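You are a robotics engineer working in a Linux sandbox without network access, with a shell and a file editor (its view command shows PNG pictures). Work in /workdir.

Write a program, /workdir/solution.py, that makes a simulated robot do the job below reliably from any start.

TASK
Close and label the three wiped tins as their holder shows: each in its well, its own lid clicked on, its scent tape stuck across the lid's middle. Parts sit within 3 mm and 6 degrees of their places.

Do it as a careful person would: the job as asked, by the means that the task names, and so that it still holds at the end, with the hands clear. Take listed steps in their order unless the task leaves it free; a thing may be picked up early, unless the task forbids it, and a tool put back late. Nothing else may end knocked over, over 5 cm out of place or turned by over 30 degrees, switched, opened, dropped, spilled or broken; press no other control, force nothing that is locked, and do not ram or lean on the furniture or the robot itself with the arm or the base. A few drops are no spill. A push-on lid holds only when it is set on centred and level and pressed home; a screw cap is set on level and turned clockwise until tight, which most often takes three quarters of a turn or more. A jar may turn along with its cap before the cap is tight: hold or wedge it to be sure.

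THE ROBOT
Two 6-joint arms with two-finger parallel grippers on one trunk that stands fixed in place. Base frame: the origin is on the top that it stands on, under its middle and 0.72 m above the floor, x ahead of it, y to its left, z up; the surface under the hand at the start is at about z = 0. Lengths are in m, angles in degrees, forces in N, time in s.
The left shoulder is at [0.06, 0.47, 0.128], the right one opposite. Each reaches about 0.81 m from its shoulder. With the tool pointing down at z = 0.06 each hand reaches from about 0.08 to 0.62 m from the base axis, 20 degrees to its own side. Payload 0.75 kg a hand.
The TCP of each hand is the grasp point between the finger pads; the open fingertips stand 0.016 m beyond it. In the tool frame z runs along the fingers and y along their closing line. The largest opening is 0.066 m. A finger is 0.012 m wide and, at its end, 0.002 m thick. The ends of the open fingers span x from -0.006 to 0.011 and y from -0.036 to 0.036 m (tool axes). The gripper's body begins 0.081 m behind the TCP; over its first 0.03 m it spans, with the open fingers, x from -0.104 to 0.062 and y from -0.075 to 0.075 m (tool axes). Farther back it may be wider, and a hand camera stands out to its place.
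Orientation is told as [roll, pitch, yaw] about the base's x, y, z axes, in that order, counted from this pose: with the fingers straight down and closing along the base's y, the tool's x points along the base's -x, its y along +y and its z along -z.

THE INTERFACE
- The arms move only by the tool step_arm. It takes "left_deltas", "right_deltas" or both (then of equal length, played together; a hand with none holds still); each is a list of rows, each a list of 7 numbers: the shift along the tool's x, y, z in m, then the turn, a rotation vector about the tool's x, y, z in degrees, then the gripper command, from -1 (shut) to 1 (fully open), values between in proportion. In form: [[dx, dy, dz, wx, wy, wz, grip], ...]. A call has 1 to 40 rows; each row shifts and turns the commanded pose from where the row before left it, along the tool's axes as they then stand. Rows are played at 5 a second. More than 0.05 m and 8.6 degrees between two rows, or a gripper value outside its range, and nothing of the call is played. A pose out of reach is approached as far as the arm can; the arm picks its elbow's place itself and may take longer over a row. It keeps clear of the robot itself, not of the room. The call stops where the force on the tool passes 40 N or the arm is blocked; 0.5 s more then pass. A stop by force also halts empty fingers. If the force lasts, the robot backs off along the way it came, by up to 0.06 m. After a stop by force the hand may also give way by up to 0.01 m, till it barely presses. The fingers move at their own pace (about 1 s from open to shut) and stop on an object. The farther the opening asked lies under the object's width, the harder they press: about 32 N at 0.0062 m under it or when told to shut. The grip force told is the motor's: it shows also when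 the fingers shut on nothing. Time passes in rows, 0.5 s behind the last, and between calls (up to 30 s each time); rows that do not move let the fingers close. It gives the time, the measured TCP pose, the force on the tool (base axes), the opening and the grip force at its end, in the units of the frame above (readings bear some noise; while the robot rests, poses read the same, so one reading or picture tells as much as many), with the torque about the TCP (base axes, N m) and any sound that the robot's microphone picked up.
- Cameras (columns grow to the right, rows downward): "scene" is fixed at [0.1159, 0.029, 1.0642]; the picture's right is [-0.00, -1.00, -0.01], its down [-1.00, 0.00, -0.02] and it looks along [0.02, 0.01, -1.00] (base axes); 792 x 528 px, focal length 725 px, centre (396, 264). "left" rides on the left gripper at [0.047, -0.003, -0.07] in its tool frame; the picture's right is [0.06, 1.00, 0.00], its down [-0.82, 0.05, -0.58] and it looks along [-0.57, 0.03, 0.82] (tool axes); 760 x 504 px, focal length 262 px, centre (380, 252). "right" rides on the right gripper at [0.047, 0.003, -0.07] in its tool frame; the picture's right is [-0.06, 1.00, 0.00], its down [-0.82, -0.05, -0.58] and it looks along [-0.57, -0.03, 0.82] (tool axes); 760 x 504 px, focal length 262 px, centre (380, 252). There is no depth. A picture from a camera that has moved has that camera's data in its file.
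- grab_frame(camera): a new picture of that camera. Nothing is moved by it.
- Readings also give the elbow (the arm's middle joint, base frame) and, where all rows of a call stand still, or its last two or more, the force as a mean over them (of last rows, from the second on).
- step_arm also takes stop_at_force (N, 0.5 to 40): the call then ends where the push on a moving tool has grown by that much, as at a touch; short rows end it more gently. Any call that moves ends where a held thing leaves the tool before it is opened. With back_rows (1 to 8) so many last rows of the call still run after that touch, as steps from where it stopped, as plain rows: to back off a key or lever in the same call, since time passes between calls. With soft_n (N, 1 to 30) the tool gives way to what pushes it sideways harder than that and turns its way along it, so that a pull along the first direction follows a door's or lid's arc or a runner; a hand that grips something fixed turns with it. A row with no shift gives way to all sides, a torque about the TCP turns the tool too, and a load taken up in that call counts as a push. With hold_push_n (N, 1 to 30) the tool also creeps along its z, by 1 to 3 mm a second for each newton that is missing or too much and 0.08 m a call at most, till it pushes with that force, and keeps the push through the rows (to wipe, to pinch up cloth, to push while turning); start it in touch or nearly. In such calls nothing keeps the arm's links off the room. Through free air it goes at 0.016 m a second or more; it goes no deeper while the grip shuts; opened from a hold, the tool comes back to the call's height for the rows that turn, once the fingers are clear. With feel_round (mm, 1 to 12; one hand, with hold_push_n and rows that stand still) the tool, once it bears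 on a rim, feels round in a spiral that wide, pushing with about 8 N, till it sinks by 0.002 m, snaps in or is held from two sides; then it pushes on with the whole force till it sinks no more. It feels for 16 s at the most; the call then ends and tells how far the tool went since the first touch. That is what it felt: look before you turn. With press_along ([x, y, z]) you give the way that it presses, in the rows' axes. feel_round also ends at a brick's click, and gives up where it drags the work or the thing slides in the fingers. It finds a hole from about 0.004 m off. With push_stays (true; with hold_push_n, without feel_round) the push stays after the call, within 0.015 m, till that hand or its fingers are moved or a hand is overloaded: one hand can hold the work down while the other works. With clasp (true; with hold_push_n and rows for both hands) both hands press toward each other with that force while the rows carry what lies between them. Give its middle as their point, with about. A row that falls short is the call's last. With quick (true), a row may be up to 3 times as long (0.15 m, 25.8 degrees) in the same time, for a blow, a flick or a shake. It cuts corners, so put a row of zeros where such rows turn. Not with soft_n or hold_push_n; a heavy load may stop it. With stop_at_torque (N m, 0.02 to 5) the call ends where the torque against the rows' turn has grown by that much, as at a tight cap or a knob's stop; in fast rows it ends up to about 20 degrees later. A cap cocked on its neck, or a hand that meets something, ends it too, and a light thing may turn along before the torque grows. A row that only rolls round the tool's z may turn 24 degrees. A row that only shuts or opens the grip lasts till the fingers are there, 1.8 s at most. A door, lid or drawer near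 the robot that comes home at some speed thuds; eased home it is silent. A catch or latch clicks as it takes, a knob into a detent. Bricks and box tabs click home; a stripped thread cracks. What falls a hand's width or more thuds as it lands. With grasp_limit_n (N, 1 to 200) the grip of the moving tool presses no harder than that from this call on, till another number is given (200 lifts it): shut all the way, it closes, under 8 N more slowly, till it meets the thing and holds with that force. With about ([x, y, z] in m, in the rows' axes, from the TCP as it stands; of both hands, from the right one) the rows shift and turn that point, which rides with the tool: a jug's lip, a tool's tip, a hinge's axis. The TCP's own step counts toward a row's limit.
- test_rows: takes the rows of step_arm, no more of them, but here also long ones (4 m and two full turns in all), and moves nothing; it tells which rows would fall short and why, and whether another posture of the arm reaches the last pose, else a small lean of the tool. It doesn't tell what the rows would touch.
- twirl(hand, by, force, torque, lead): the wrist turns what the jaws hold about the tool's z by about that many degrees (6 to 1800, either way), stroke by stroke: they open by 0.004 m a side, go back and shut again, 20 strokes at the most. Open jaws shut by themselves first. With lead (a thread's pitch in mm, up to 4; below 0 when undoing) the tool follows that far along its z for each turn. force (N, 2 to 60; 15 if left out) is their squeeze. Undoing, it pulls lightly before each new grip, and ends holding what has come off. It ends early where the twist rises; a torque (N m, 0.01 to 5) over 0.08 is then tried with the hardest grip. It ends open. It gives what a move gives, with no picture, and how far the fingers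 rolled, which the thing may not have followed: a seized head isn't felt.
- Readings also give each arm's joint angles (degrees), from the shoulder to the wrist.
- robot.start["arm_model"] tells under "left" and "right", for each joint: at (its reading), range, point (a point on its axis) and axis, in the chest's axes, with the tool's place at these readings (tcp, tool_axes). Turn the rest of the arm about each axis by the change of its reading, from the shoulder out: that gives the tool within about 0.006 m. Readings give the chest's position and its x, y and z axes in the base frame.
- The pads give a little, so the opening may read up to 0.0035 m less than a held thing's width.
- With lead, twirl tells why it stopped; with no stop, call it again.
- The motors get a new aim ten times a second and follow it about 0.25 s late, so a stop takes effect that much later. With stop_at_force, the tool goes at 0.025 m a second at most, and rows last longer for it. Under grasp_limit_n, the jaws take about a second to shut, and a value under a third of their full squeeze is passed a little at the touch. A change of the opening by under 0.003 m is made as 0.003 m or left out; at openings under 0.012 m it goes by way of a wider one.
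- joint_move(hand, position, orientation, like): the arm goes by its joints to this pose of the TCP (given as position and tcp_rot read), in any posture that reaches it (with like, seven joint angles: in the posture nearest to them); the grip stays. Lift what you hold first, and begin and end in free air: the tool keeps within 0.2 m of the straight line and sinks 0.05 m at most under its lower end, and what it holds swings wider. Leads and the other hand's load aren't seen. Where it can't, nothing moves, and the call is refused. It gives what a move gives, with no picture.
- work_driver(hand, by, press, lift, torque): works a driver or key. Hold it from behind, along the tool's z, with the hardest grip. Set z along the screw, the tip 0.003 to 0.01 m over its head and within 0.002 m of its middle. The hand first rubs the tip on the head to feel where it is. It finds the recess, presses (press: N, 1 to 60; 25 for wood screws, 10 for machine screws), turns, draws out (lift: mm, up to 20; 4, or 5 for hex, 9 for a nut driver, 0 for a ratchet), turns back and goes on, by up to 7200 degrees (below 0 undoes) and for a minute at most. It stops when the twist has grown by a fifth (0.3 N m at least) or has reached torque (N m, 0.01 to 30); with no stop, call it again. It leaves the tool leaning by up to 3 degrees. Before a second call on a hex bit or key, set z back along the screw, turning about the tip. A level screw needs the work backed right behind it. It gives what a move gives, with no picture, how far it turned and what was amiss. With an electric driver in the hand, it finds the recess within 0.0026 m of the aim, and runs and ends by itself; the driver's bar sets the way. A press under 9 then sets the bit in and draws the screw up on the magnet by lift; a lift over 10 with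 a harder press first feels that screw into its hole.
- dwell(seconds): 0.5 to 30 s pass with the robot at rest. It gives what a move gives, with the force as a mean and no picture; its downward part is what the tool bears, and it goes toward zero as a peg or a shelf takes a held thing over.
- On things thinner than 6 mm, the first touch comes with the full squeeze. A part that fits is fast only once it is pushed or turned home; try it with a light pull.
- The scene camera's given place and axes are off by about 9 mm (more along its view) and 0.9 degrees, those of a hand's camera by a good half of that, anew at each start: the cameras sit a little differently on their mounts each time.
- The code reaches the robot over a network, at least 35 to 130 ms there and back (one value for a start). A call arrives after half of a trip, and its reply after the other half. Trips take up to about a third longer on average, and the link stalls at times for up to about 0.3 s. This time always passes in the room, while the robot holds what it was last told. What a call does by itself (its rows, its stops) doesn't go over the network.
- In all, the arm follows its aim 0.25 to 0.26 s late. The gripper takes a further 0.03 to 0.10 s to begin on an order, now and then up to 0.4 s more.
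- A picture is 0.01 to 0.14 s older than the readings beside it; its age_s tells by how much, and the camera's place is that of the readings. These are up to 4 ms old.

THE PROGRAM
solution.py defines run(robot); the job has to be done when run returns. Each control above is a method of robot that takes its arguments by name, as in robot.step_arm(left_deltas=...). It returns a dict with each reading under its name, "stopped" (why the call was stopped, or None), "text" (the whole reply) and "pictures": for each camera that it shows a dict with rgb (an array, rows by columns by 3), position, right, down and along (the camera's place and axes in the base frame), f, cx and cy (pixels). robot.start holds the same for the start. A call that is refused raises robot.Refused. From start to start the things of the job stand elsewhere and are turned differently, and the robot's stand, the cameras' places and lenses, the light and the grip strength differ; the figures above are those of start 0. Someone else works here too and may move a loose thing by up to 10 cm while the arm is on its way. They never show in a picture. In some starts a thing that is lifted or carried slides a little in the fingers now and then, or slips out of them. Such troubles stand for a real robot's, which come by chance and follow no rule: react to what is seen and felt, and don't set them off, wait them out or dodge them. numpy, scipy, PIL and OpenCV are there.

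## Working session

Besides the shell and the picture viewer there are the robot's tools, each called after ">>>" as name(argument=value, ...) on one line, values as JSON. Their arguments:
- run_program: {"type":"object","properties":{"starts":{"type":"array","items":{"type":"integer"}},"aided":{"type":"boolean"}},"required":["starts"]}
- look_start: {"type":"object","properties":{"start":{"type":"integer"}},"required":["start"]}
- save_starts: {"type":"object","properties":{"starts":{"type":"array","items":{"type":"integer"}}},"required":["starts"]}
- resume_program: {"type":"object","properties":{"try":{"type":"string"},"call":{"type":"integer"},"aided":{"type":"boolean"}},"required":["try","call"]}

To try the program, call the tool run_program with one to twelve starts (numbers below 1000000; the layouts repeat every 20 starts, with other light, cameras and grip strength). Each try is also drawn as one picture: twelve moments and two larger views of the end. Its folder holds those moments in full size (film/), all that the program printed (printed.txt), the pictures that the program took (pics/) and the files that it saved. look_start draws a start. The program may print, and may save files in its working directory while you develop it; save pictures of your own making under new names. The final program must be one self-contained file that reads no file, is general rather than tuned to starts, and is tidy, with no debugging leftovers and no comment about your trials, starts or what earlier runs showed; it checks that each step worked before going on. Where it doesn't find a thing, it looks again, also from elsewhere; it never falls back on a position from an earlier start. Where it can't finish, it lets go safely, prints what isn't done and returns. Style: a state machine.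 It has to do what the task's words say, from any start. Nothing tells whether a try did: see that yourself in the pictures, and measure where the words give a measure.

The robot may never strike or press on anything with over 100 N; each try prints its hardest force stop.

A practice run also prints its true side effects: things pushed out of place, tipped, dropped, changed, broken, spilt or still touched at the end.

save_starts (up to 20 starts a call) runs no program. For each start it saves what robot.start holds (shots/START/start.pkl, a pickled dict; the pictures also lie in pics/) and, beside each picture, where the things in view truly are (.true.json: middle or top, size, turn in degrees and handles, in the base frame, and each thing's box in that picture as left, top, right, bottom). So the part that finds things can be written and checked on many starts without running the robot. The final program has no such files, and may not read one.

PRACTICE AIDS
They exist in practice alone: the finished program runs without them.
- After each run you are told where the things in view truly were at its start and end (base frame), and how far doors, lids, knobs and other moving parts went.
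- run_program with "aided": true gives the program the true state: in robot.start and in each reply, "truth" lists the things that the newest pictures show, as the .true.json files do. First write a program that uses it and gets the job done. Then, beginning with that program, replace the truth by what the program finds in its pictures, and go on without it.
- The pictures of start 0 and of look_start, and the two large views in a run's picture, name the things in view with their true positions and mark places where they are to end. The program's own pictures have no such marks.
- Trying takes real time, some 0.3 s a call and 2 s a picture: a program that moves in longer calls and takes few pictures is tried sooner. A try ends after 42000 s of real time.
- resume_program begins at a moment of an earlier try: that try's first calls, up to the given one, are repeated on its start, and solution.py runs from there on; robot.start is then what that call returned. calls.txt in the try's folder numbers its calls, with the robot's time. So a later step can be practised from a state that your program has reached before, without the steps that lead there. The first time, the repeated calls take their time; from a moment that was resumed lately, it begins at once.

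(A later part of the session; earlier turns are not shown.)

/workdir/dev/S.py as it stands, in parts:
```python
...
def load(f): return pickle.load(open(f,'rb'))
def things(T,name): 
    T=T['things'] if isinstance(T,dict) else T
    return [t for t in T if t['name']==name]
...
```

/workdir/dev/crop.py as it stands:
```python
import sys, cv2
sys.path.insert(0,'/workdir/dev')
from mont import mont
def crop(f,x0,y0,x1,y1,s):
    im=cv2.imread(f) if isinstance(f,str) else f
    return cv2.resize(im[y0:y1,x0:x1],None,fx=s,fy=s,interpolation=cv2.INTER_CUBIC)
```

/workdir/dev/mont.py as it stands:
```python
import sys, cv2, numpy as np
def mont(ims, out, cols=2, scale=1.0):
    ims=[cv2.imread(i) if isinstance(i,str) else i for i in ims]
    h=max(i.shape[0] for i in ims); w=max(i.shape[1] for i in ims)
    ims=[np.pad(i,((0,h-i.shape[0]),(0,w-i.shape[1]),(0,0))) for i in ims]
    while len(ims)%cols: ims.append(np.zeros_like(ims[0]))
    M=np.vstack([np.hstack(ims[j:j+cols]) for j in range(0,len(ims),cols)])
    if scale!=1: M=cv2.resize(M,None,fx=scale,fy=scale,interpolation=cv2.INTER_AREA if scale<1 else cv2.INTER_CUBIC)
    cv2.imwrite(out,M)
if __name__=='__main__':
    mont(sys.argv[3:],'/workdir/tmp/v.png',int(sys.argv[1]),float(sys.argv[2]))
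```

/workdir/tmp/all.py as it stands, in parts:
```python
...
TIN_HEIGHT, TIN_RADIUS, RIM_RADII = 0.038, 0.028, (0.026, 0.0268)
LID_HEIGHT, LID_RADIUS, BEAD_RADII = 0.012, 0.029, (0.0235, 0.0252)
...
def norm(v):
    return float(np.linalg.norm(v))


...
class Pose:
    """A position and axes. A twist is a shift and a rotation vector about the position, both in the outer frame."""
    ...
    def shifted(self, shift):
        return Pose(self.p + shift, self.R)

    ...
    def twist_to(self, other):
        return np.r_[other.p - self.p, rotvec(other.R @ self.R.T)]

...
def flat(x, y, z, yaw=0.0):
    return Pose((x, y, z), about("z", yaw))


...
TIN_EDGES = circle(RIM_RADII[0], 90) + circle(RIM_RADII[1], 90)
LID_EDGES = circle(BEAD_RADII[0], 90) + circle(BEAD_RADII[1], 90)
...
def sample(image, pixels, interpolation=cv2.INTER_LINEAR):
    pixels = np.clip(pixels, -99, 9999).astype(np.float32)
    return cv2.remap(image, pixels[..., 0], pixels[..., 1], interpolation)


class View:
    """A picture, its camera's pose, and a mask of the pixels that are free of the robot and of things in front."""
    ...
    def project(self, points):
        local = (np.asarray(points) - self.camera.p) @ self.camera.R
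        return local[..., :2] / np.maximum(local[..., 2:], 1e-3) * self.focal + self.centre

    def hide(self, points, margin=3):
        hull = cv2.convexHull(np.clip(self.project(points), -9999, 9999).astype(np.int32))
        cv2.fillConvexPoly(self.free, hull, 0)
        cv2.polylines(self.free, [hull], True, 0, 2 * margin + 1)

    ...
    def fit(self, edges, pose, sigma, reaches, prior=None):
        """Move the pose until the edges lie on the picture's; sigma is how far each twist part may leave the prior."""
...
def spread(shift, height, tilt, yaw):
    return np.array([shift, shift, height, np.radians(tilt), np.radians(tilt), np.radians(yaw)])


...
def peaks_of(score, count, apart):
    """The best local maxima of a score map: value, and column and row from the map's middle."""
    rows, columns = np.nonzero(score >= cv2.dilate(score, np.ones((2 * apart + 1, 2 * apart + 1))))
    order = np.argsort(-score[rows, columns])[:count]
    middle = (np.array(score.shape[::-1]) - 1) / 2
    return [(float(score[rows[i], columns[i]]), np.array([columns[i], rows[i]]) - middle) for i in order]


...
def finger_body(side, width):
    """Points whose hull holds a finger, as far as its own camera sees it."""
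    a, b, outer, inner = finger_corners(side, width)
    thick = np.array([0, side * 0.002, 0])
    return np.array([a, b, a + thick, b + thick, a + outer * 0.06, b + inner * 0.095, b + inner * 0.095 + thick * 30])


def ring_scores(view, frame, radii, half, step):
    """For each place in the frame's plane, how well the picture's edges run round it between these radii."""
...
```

```bash
cd /workdir && cat runs/014_start0/printed.txt | cut -c1-330; ls runs/014_start0 runs/014_start0/pics | head -120
```

```text
FIG 0.85 96 [-3.6  -0.87  1.07  0.05 -0.29 -0.13] True 0.8 [ 250.39 -180.63   70.31    4.84]
FIG 0.9 96 [-1.47 -0.72  1.13  0.04 -0.33  0.1 ] True 0.8 [ 250.39 -180.81   70.33    4.83]
at [ 220.56 -179.87   81.27] w 0.022 gf 0.1 f [-1.5, -9.6, 1.1] None []
[ 0.4  -0.22  0.35  0.21 -0.22 -0.19]
shut [ 220.27 -179.57   81.07] w 0.0 gf 30.7 f [-0.7, -11.6, 0.4] None []
   truth scent tape [0.25, -0.181, 0.073] 38 4.0 [0.063, 0.083] {}
up [ 220.23 -181.09  128.5 ] w 0.0 gf 30.8 f [1.5, -0.1, -9.5] None []
   truth scent tape [0.248, -0.183, 0.105] 46 0.0 [0.088, 0.122] {}
   est [ 246.03 -182.57  106.58] 40.35553945627169 [ 3.46  0.   33.71]
('lid', 'gold') 0.77 0.64 157 [ 0.49  0.25  0.61  0.22 -0.18  0.  ] True 0.5 [274.41 185.18  50.02]
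h0.032 [260.39 173.43  92.43] w 0.0 gf 30.0 f [-1.0, -7.7, -3.2] None []
   truth scent tape [0.28, 0.191, 0.068] 46 45.0 [0.05, 0.085] {}
h0.025 [258.51 171.35  85.13] w 0.0 gf 30.2 f [2.8, 14.2, 0.4] None []
   truth scent tape [0.28, 0.191, 0.064] 34 46.0 [0.05, 0.078] {}
h0.017 [255.68 167.48  77.5 ] w 0.0 gf 30.8 f [4.1, 21.0, -4.2] None []
h0.010 [253.6  165.09  69.78] w 0.0 gf 31.2 f [2.2, 4.4, 4.5] None []
h0.005 [253.66 166.    68.86] w 0.0 gf 31.1 f [0.0, 3.0, 5.9] None []
   truth scent tape [0.276, 0.188, 0.056] 5 48.0 [0.05, 0.061] {}
C [274.41 185.18  50.02]
   truth push lid [0.272, 0.185, 0.044] 0 -86.0 [0.038, 0.05] {}
pin [287.22 195.06  63.47] w 0.0 gf 25.2 f [0.7, 1.2, 11.4] None []
open [256.26 167.77  71.09] w 0.0129 gf 0.0 f [-3.4, -18.9, 1.3] None []
pin [287.22 195.06  63.47] w 0.0 gf 25.2 f [0.7, 1.2, 11.4] None []
   truth scent tape [0.277, 0.187, 0.054] 0 47.0 [0.05, 0.059] {}
back0.004 [253.12 164.79  70.79] w 0.0129 gf 0.0 f [4.3, 21.2, -4.2] None []
   truth scent tape [0.276, 0.186, 0.053] 0 47.0 [0.05, 0.056] {}
back0.008 [251.06 160.49  70.37] w 0.0129 gf 0.1 f [3.5, 21.3, -3.9] None []
   truth scent tape [0.276, 0.186, 0.05] 0 47.0 [0.05, 0.05] {}
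back0.014 [247.   157.01  71.15] w 0.0129 gf 0.1 f [3.4, 20.3, -3.3] None []
   truth scent tape [0.276, 0.186, 0.05] 0 47.0 [0.05, 0.05] {}
back0.025 [239.88 148.64  70.93] w 0.0129 gf 0.0 f [2.8, 20.1, -4.8] None []
   truth scent tape [0.276, 0.186, 0.05] 0 47.0 [0.05, 0.05] {}
pin [287.22 195.06  63.47] w 0.0 gf 25.2 f [0.7, 1.2, 11.4] None []
   truth scent tape [0.275, 0.186, 0.05] 0 47.0 [0.05, 0.05] {}
   truth push lid [0.272, 0.184, 0.044] 0 -86.0 [0.038, 0.05] {}
PINE 0.86 96 [-0.16 -0.43  1.04  0.02 -0.3   0.47] True 0.5 [249.31 -84.27  70.32  -1.65]
PINE 0.9 96 [-1.47 -0.02  1.21  0.04 -0.34  0.24] True 1.1 [248.94 -84.33  70.34  -1.58]
at [219.29 -80.06  81.59] w 0.022 gf 0.1 f [-1.3, 2.5, 4.9] None []
[ 0.5  -0.27  0.03 -0.36 -0.25  0.19]
shut [219.88 -80.25  82.5 ] w 0.0013 gf 32.4 f [-4.3, -2.7, 9.0] None []
   truth scent tape [0.254, -0.083, 0.072] 0 -2.0 [0.07, 0.075] {}
up [219.69 -81.49 129.44] w 0.0 gf 29.8 f [1.5, -1.4, -7.3] None []
   truth scent tape [0.247, -0.085, 0.105] 46 -3.0 [0.088, 0.122] {}
   est [245.64 -85.8  107.6 ] 39.738832969992835 [ 3.51  0.   34.01]
('lid', 'black') 0.75 0.62 161 [ 0.07 -1.94 -0.36 -0.07  0.03  0.  ] True 1.1 [276.6  106.07  49.98]
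h0.035 [264.08  98.21  96.13] w 0.0 gf 30.9 f [-0.6, -2.5, 3.7] None []
   truth scent tape [0.284, 0.113, 0.069] 50 44.0 [0.051, 0.087] {}
h0.028 [261.9   96.93  89.7 ] w 0.0 gf 30.2 f [1.2, 4.3, 4.7] None []
   truth scent tape [0.283, 0.114, 0.065] 52 45.0 [0.05, 0.081] {}
h0.019 [258.61  92.06  80.48] w 0.0 gf 30.5 f [4.3, 16.5, -3.0] None []
h0.011 [255.77  89.29  72.44] w 0.0 gf 30.7 f [0.2, 4.1, 4.2] None []
h0.005 [255.52  89.5   70.41] w 0.0 gf 30.2 f [0.2, 3.3, 6.6] None []
   truth scent tape [0.28, 0.109, 0.056] 7 45.0 [0.05, 0.061] {}
C [276.6  106.07  49.98]
   truth push lid [0.275, 0.105, 0.044] 0 -86.0 [0.038, 0.05] {}
pin [289.3  114.18  63.65] w 0.0 gf 25.0 f [3.1, 0.1, 13.9] None []
open [258.3   91.68  74.25] w 0.0129 gf 0.2 f [-2.9, -15.0, 0.3] None []
pin [289.3  114.18  63.65] w 0.0 gf 25.0 f [3.1, 0.1, 13.9] None []
   truth scent tape [0.28, 0.108, 0.055] 0 45.0 [0.05, 0.061] {}
back0.004 [255.16  89.4   73.84] w 0.0129 gf 0.1 f [3.4, 17.0, -3.6] None []
   truth scent tape [0.279, 0.108, 0.054] 0 45.0 [0.05, 0.058] {}
back0.008 [252.22  86.31  73.53] w 0.0129 gf 0.0 f [3.6, 17.5, -3.8] None []
   truth scent tape [0.279, 0.107, 0.05] 0 45.0 [0.05, 0.05] {}
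back0.014 [248.27  81.32  73.51] w 0.0129 gf 0.0 f [3.2, 16.3, -3.6] None []
   truth scent tape [0.279, 0.107, 0.05] 0 45.0 [0.05, 0.05] {}
back0.025 [240.53  75.85  74.2 ] w 0.0129 gf 0.0 f [4.0, 15.5, -4.7] None []
   truth scent tape [0.279, 0.107, 0.05] 0 45.0 [0.05, 0.05] {}
pin [289.3  114.18  63.65] w 0.0 gf 25.0 f [3.1, 0.1, 13.9] None []
   truth scent tape [0.279, 0.107, 0.05] 0 45.0 [0.05, 0.05] {}
   truth push lid [0.275, 0.104, 0.044] 0 -86.0 [0.038, 0.05] {}
AMBER 0.86 96 [ 1.28  0.09  1.12  0.06 -0.3  -0.16] True 0.6 [ 252.64 -131.73   70.32    2.78]
AMBER 0.92 96 [-2.23 -1.19  0.68  0.06 -0.22  0.21] True 1.9 [ 252.79 -132.37   70.28    2.75]
at [ 221.1  -130.18   81.29] w 0.022 gf 0.1 f [-0.5, 4.7, -1.9] None []
[ 0.32 -0.49  0.27 -0.11 -0.19 -0.11]
shut [ 221.59 -129.77   85.99] w 0.0002 gf 31.5 f [-2.7, 1.2, 5.6] None []
   truth scent tape [0.256, -0.131, 0.074] 0 3.0 [0.07, 0.078] {}
up [ 221.24 -130.32  133.55] w 0.0 gf 30.7 f [1.6, -1.3, -8.9] None []
   truth scent tape [0.25, -0.132, 0.109] 45 2.0 [0.092, 0.126] {}
   est [ 248.9  -132.8   110.82] 39.40291438769927 [ 3.81  0.   35.68]
('lid', 'silver') 0.75 0.64 154 [-2.6  -0.68 -0.08 -0.15 -0.1  -0.  ] True 1.6 [280.99  25.05  49.98]
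h0.036 [266.67  16.8   97.47] w 0.0 gf 31.1 f [-1.0, -0.4, -1.9] None []
   truth scent tape [0.289, 0.028, 0.07] 50 58.0 [0.05, 0.089] {}
h0.029 [264.91  16.03  92.13] w 0.0 gf 30.7 f [1.1, 2.3, 5.1] None []
   truth scent tape [0.288, 0.029, 0.067] 41 56.0 [0.05, 0.084] {}
h0.019 [259.82  12.09  82.  ] w 0.0 gf 30.5 f [0.6, 3.1, 4.4] None []
h0.011 [257.74   9.92  73.97] w 0.0 gf 30.8 f [1.3, 2.0, 5.4] None []
h0.005 [257.18  10.05  71.55] w 0.0 gf 30.2 f [0.0, 1.5, 7.6] None []
   truth scent tape [0.285, 0.025, 0.057] 8 49.0 [0.05, 0.063] {}
C [280.99  25.05  49.98]
   truth push lid [0.279, 0.024, 0.044] 0 -88.0 [0.038, 0.05] {}
pin [294.2   31.61  65.47] w 0.0 gf 22.5 f [1.2, 1.4, 12.0] None []
open [259.92  12.63  74.57] w 0.0129 gf 0.0 f [-1.3, -6.8, -3.0] None []
pin [294.2   31.61  65.47] w 0.0 gf 22.5 f [1.2, 1.4, 12.0] None []
   truth scent tape [0.284, 0.025, 0.056] 1 51.0 [0.05, 0.062] {}
back0.004 [257.23  11.33  74.07] w 0.0129 gf 0.0 f [4.3, 13.9, -4.2] None []
   truth scent tape [0.284, 0.024, 0.055] 1 51.0 [0.05, 0.06] {}
back0.008 [253.62   8.65  73.47] w 0.0129 gf 0.0 f [3.3, 13.5, -4.4] None []
   truth scent tape [0.283, 0.023, 0.05] 1 51.0 [0.05, 0.05] {}
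back0.014 [249.09   4.97  73.56] w 0.0129 gf 0.0 f [4.1, 14.4, -4.9] None []
   truth scent tape [0.283, 0.023, 0.05] 1 51.0 [0.05, 0.05] {}
back0.025 [240.36  -2.6   74.23] w 0.0129 gf 0.1 f [2.8, 13.5, -4.1] None []
   truth scent tape [0.283, 0.023, 0.05] 1 51.0 [0.05, 0.05] {}
pin [294.2   31.61  65.47] w 0.0 gf 22.5 f [1.2, 1.4, 12.0] None []
   truth scent tape [0.283, 0.023, 0.05] 0 51.0 [0.05, 0.05] {}
   truth push lid [0.279, 0.024, 0.044] 0 -87.0 [0.038, 0.05] {}
runs/014_start0:
000_tape_far.pkl
001_tape_near.pkl
002_tape_at.pkl
003_tape_shut.pkl
004_tape_up.pkl
005_lid.pkl
006_own0.pkl
007_side0.pkl
008_side1.pkl
009_side4.pkl
010_own_low.pkl
011_open.pkl
012_back.pkl
013_back.pkl
014_back.pkl
015_back.pkl
016_end.pkl
017_tape_far.pkl
018_tape_near.pkl
019_tape_at.pkl
020_tape_shut.pkl
021_tape_up.pkl
022_lid.pkl
023_own0.pkl
024_side0.pkl
025_side1.pkl
026_side4.pkl
027_own_low.pkl
028_open.pkl
029_back.pkl
030_back.pkl
031_back.pkl
032_back.pkl
033_end.pkl
034_tape_far.pkl
035_tape_near.pkl
036_tape_at.pkl
037_tape_shut.pkl
038_tape_up.pkl
039_lid.pkl
040_own0.pkl
041_side0.pkl
042_side1.pkl
043_side4.pkl
044_own_low.pkl
045_open.pkl
046_back.pkl
047_back.pkl
048_back.pkl
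049_back.pkl
050_end.pkl
calls.txt
film
film.png
pics
printed.txt
solution.py

runs/014_start0/pics:
219_right.json
219_right.png
221_right.json
221_right.png
228_right.json
228_right.png
230_right.json
230_right.png
233_right.json
233_right.png
235_right.json
235_right.png
241_right.json
241_right.png
242_left.json
242_left.png
245_left.json
245_left.png
249_left.json
249_left.png
250_right.json
250_right.png
259_right.json
259_right.png
261_right.json
261_right.png
263_right.json
263_right.png
265_right.json
265_right.png
267_right.json
267_right.png
279_left.json
279_left.png
282_right.json
282_right.png
285_right.json
285_right.png
290_right.json
290_right.png
292_right.json
292_right.png
294_right.json
294_right.png
296_right.json
296_right.png
306_right.json
306_right.png
307_left.json
307_left.png
309_left.json
309_left.png
313_left.json
313_left.png
314_right.json
314_right.png
321_right.json
321_right.png
323_right.json
323_right.png
```

View /workdir/start0/pics/000_scene.png

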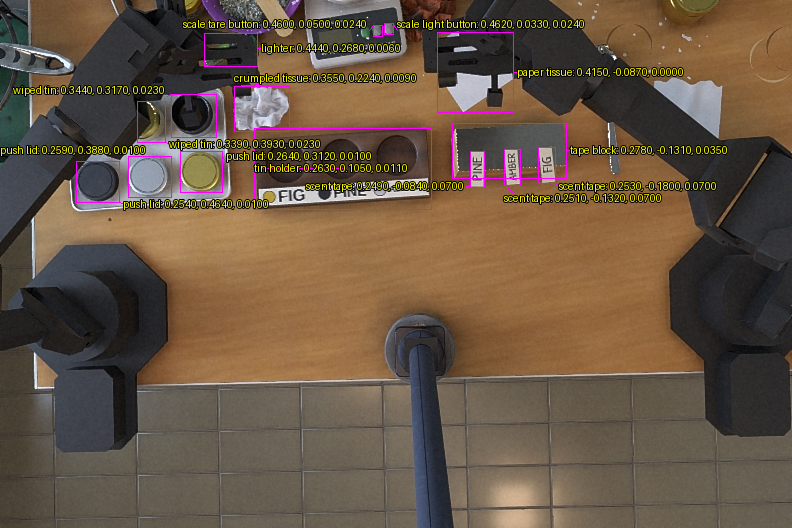

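```bash
cd /workdir && cat dev/show.py dev/S.py; python3 - <<'E'
import pickle,numpy as np,cv2
ims=[]
for n in ['019_tape_at','020_tape_shut','021_tape_up','023_own0','024_side0','026_side4']:
    d=pickle.load(open(f'runs/014_start0/{n}.pkl','rb')); im=np.array(d['pic']['rgb'])[60:460,130:630]; ims.append(im)
m=np.vstack([np.hstack(ims[:3]),np.hstack(ims[3:])])
cv2.imwrite('tmp/v.png',m[...,::-1])
E
```

```text
import sys; sys.path.insert(0,'/workdir/dev')
from vis0 import *
# show.py run cols scale x0 y0 x1 y1 names...
r='/workdir/runs/'+sys.argv[1]+'/'; b=list(map(int,sys.argv[4:8]))
mont([crop(load(r+n+'.pkl')['pic']['rgb'][...,::-1].copy(),*b,float(sys.argv[3])) for n in sys.argv[8:]],'/workdir/tmp/v.png',int(sys.argv[2]))
# loads the src parts as one module
import glob, pickle, sys, os
sys.path.insert(0,'/workdir/dev')
_parts=sorted(glob.glob('/workdir/src/p*.py'))
exec(compile('\n\n'.join(open(f).read() for f in _parts),'/workdir/tmp/all.py','exec'))
open('/workdir/tmp/all.py','w').write('\n\n'.join(open(f).read() for f in _parts))
from mont import mont
from crop import crop
np.set_printoptions(precision=2,suppress=True,linewidth=170)
def load(f): return pickle.load(open(f,'rb'))
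def things(T,name): 
    T=T['things'] if isinstance(T,dict) else T
    return [t for t in T if t['name']==name]
def rpy2R(r): return Rotation.from_euler('xyz',r,degrees=True).as_matrix()@DOWNWARD
def draw(view,P,s=1,col=(0,255,0),im=None):
    if im is None: im=cv2.resize(view.rgb[...,::-1],None,fx=s,fy=s,interpolation=cv2.INTER_CUBIC)
    for u in view.project(P):
        if abs(u).max()<3000: cv2.circle(im,tuple(int(v) for v in np.round((u+.5)*s-.5)),1 if s>2.5 else 0,col,-1)
    return im
```

View /workdir/tmp/v.png

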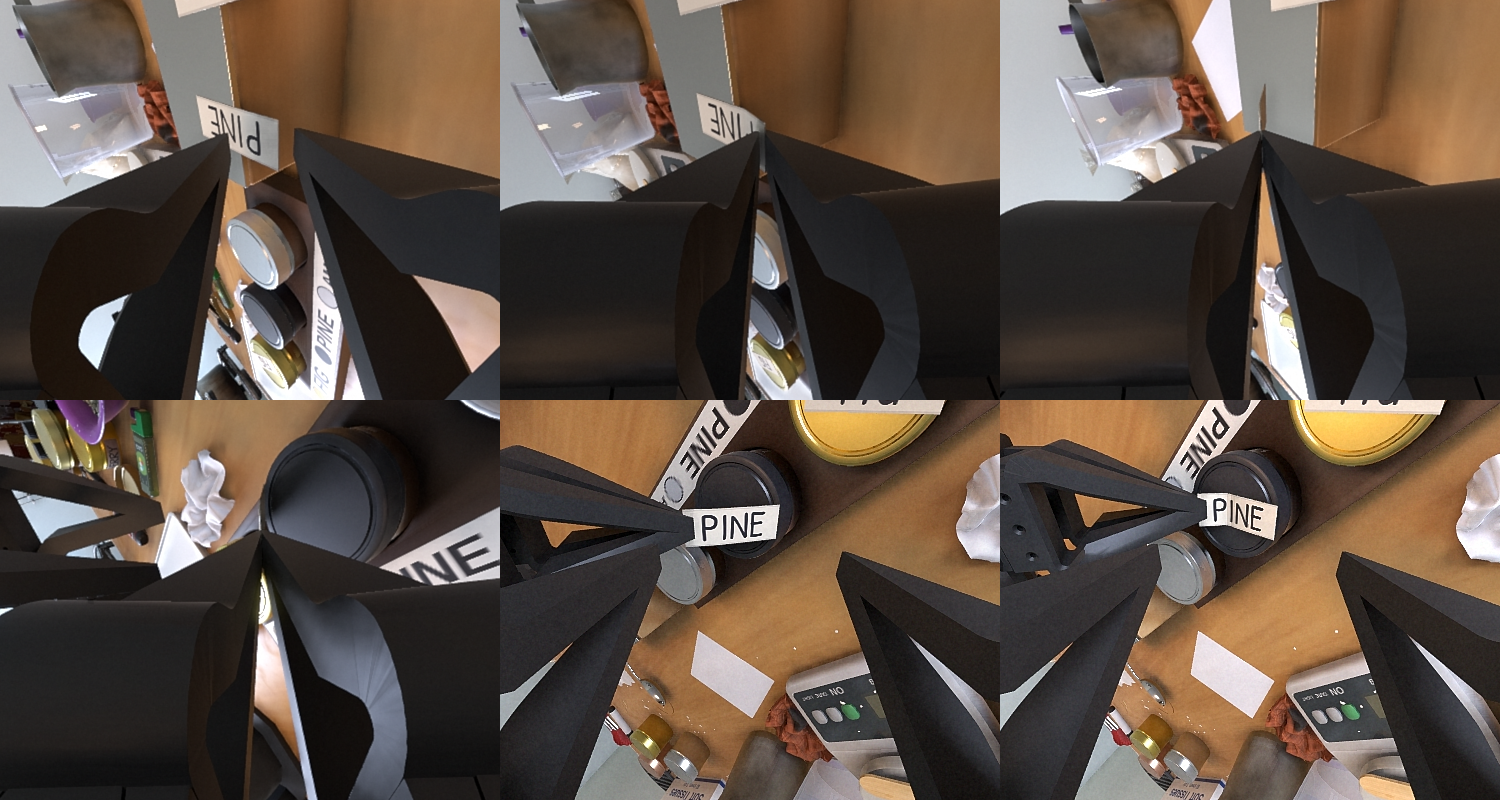

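```bash
cd /workdir && ls runs/013_start0/*.pkl | xargs -n1 basename | tr '\n' ' '; cat > dev/d1.py <<'E'
from S import *
import glob
ims=[]
for f in sorted(glob.glob('runs/013_start0/*_lid_above.pkl')+glob.glob('runs/013_start0/*_lid_near.pkl')+glob.glob('runs/013_start0/*_lid_held.pkl')+glob.glob('runs/013_start0/*_lid_on.pkl')):
    d=load(f); v=View(d['pic']); v.camera=Pose(**d['cam']); tool=Pose(**d['tool'])
    t=min(things(d['truth'],'push lid'),key=lambda t:norm(np.array(t['centre'][:2])-tool.p[:2]))
    c=v.project(np.array([*t['centre'][:2],t['foot_top_z'][1]])); r=int(262*.036/norm(v.camera.p-t['centre']))+10
    x,y=c.astype(int); im=v.rgb[max(y-r,0):y+r,max(x-r,0):x+r]
    ims.append(cv2.resize(im,(380,380),interpolation=cv2.INTER_CUBIC))
cv2.imwrite('tmp/v.png',np.vstack([np.hstack(ims[i:i+4]) for i in (0,4,8)])[...,::-1])
E
python3 dev/d1.py
```

```text
000_tin_above.pkl 001_tin_near.pkl 002_tin_held.pkl 003_well.pkl 004_seated.pkl 005_tin_above.pkl 006_tin_near.pkl 007_tin_held.pkl 008_well.pkl 009_seated.pkl 010_tin_above.pkl 011_tin_near.pkl 012_tin_held.pkl 013_well.pkl 014_seated.pkl 015_lid_above.pkl 016_lid_near.pkl 017_lid_held.pkl 018_tin.pkl 019_lid_on.pkl 020_lid_above.pkl 021_lid_near.pkl 022_lid_held.pkl 023_tin.pkl 024_lid_on.pkl 025_lid_above.pkl 026_lid_near.pkl 027_lid_held.pkl 028_tin.pkl 029_lid_on.pkl state.pkl 
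```

View /workdir/tmp/v.png

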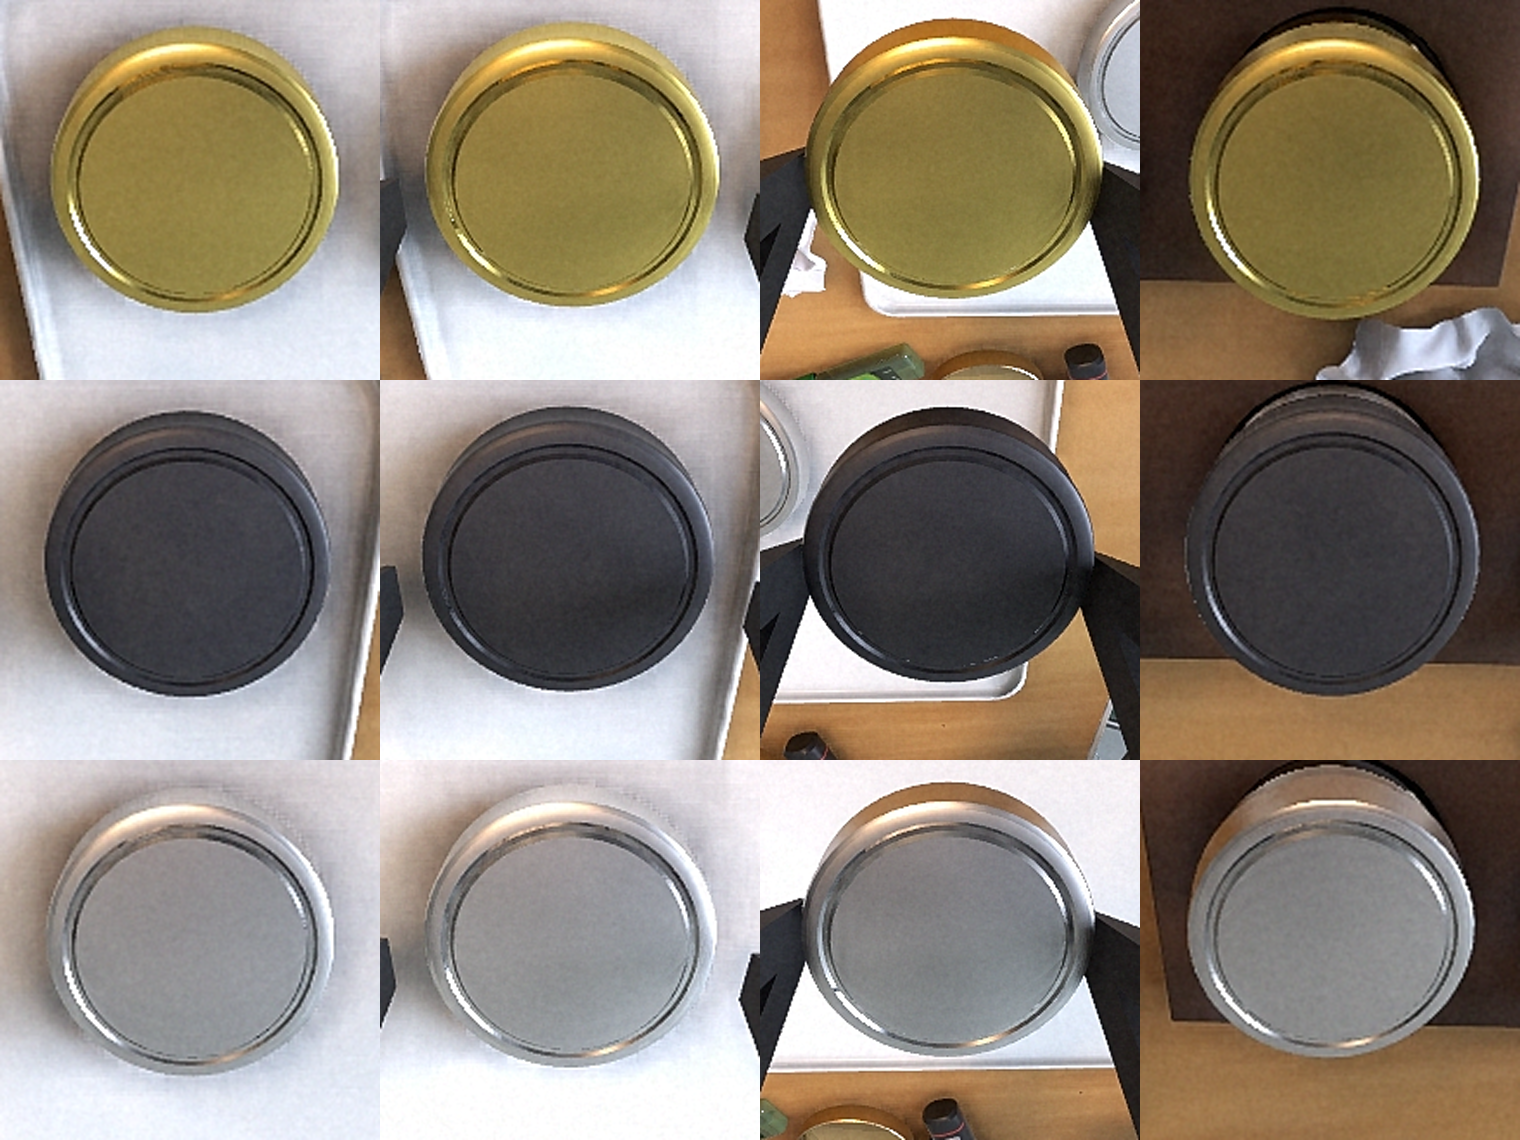

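```bash
cd /workdir && sed -e "s/_lid_above/_tin_above/; s/_lid_near/_tin_near/; s/_lid_held/_tin_held/; s/_lid_on/_seated/; s/push lid/wiped tin/; s/(380,380)/(330,330)/" dev/d1.py > dev/d2.py && python3 dev/d2.py
```

```text
(no output)
```

View /workdir/tmp/v.png

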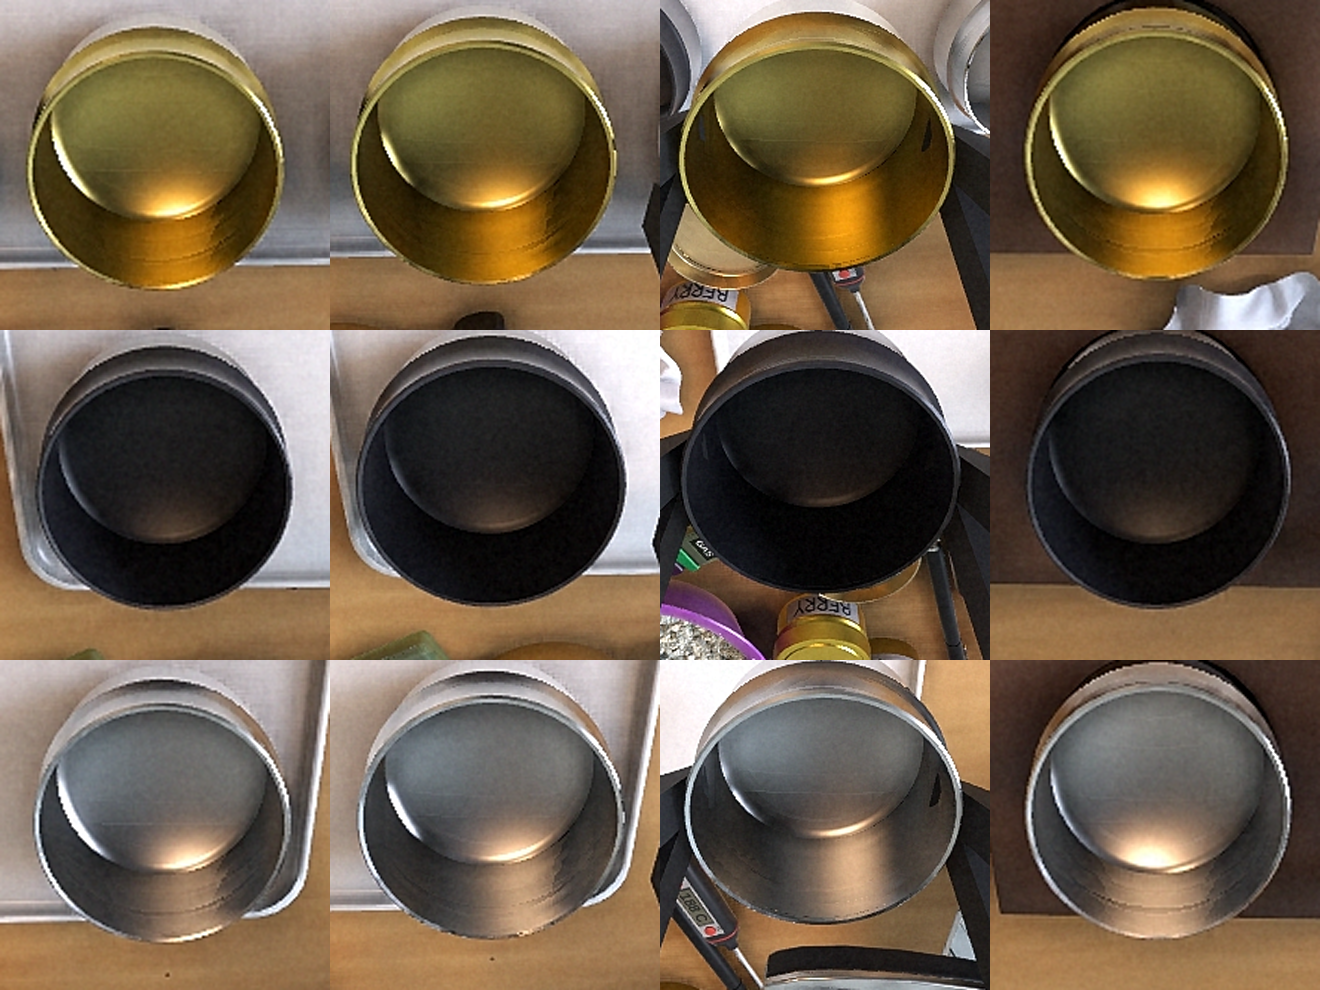

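```bash
cd /workdir && cat > dev/d3.py <<'E'
from S import *
import glob
def views(run,tags):
    for f in sorted(sum([glob.glob(f'runs/{run}/*_{t}.pkl') for t in tags],[])):
        d=load(f); v=View(d['pic']); v.camera=Pose(**d['cam']); tool=Pose(**d['tool'])
        for side in (-1,1): v.hide(tool(finger_body(side,d['width'])),4)
        yield f,d,v,tool
def polar(v,P,r,n=120):
    a=np.arange(n)*2*np.pi/n; ray=np.c_[np.cos(a),np.sin(a),0*a]
    return v.project(P(ray[:,None]*r[None,:,None]))
if __name__=='__main__':
  rows=[]
  for kind,tags,radii,E in (('push lid',['lid_above','lid_on'],BEAD_RADII,LID_EDGES),('wiped tin',['tin_above','seated'],RIM_RADII,TIN_EDGES)):
    ims=[]
    for f,d,v,tool in views('013_start0',tags):
        t=min(things(d['truth'],kind),key=lambda t:norm(np.array(t['centre'][:2])-tool.p[:2]))
        P=flat(*t['centre'][:2],t['foot_top_z'][1])
        sc,pl=peaks_of(ring_scores(v,P,radii,.005,.0005),1,3)[0]; P=P.shifted(np.r_[pl*.0005,0])
        ft=v.fit(E,P,spread(.002,.001,.3,1),(2,1.5)); print(f[-16:],t['foot_top_z'],sc,pl*.5,P.twist_to(ft.pose)*1e3)
        r=np.arange(.020,.032,.0001); px=polar(v,ft.pose,r,360)
        im=sample(v.rgb,px,cv2.INTER_CUBIC); g=sample(v.image,px,cv2.INTER_CUBIC); s=np.linalg.norm(np.gradient(g,axis=1),axis=2)*10
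        e=(255*s/(s+.5)).astype(np.uint8); e=np.dstack([e]*3); e[:6,::10]=(255,0,0)
        ims.append(np.hstack([im,e]))
    rows.append(np.hstack(ims))
  cv2.imwrite('tmp/v.png',np.vstack(rows)[...,::-1])
E
python3 dev/d3.py
```

```text
15_lid_above.pkl [0.004, 0.016] 0.7584357261657715 [1.5 1.5] [-0.24 -0.39  0.31  0.65 -0.86  0.  ]
0/019_lid_on.pkl [0.039, 0.051] 0.7494370937347412 [1.5 1.5] [-0.16 -0.42  0.12  0.62 -0.87  0.  ]
20_lid_above.pkl [0.004, 0.016] 0.7623822689056396 [2.5 0. ] [-0.26 -0.13  0.15 -0.3  -0.33  0.  ]
0/024_lid_on.pkl [0.039, 0.051] 0.7445751428604126 [1. 1.] [-0.07 -0.23  0.08  0.29 -0.38  0.  ]
25_lid_above.pkl [0.004, 0.016] 0.7489572763442993 [1.5 1. ] [-0.07 -0.56  0.13  0.75 -0.81  0.01]
0/029_lid_on.pkl [0.037, 0.06] 0.7797805070877075 [-0.5 -1. ] [-0.14  0.02 -0.21 -0.29  0.75  0.  ]
00_tin_above.pkl [0.004, 0.042] 0.8601509928703308 [ 4. -2.] [-0.41 -0.15  0.79  0.28 -0.37 -0.01]
0/004_seated.pkl [0.01, 0.048] 0.8345911502838135 [1. 0.] [-0.25  0.28  0.73 -0.18 -0.54  0.01]
05_tin_above.pkl [0.004, 0.042] 0.9177707433700562 [ 1.5 -0.5] [-0.41  0.24  0.69  0.98 -0.94 -0.  ]
0/009_seated.pkl [0.01, 0.048] 0.8880298733711243 [0. 0.] [-0.33 -0.05  0.35  0.06 -0.56  0.  ]
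10_tin_above.pkl [0.004, 0.042] 0.7876905202865601 [ 2.5 -1. ] [-0.28 -0.02  0.94 -0.04 -1.04 -0.  ]
0/014_seated.pkl [0.01, 0.048] 0.7902598977088928 [1. 0.] [-0.13  0.21  0.8   0.41  0.04  0.01]
```

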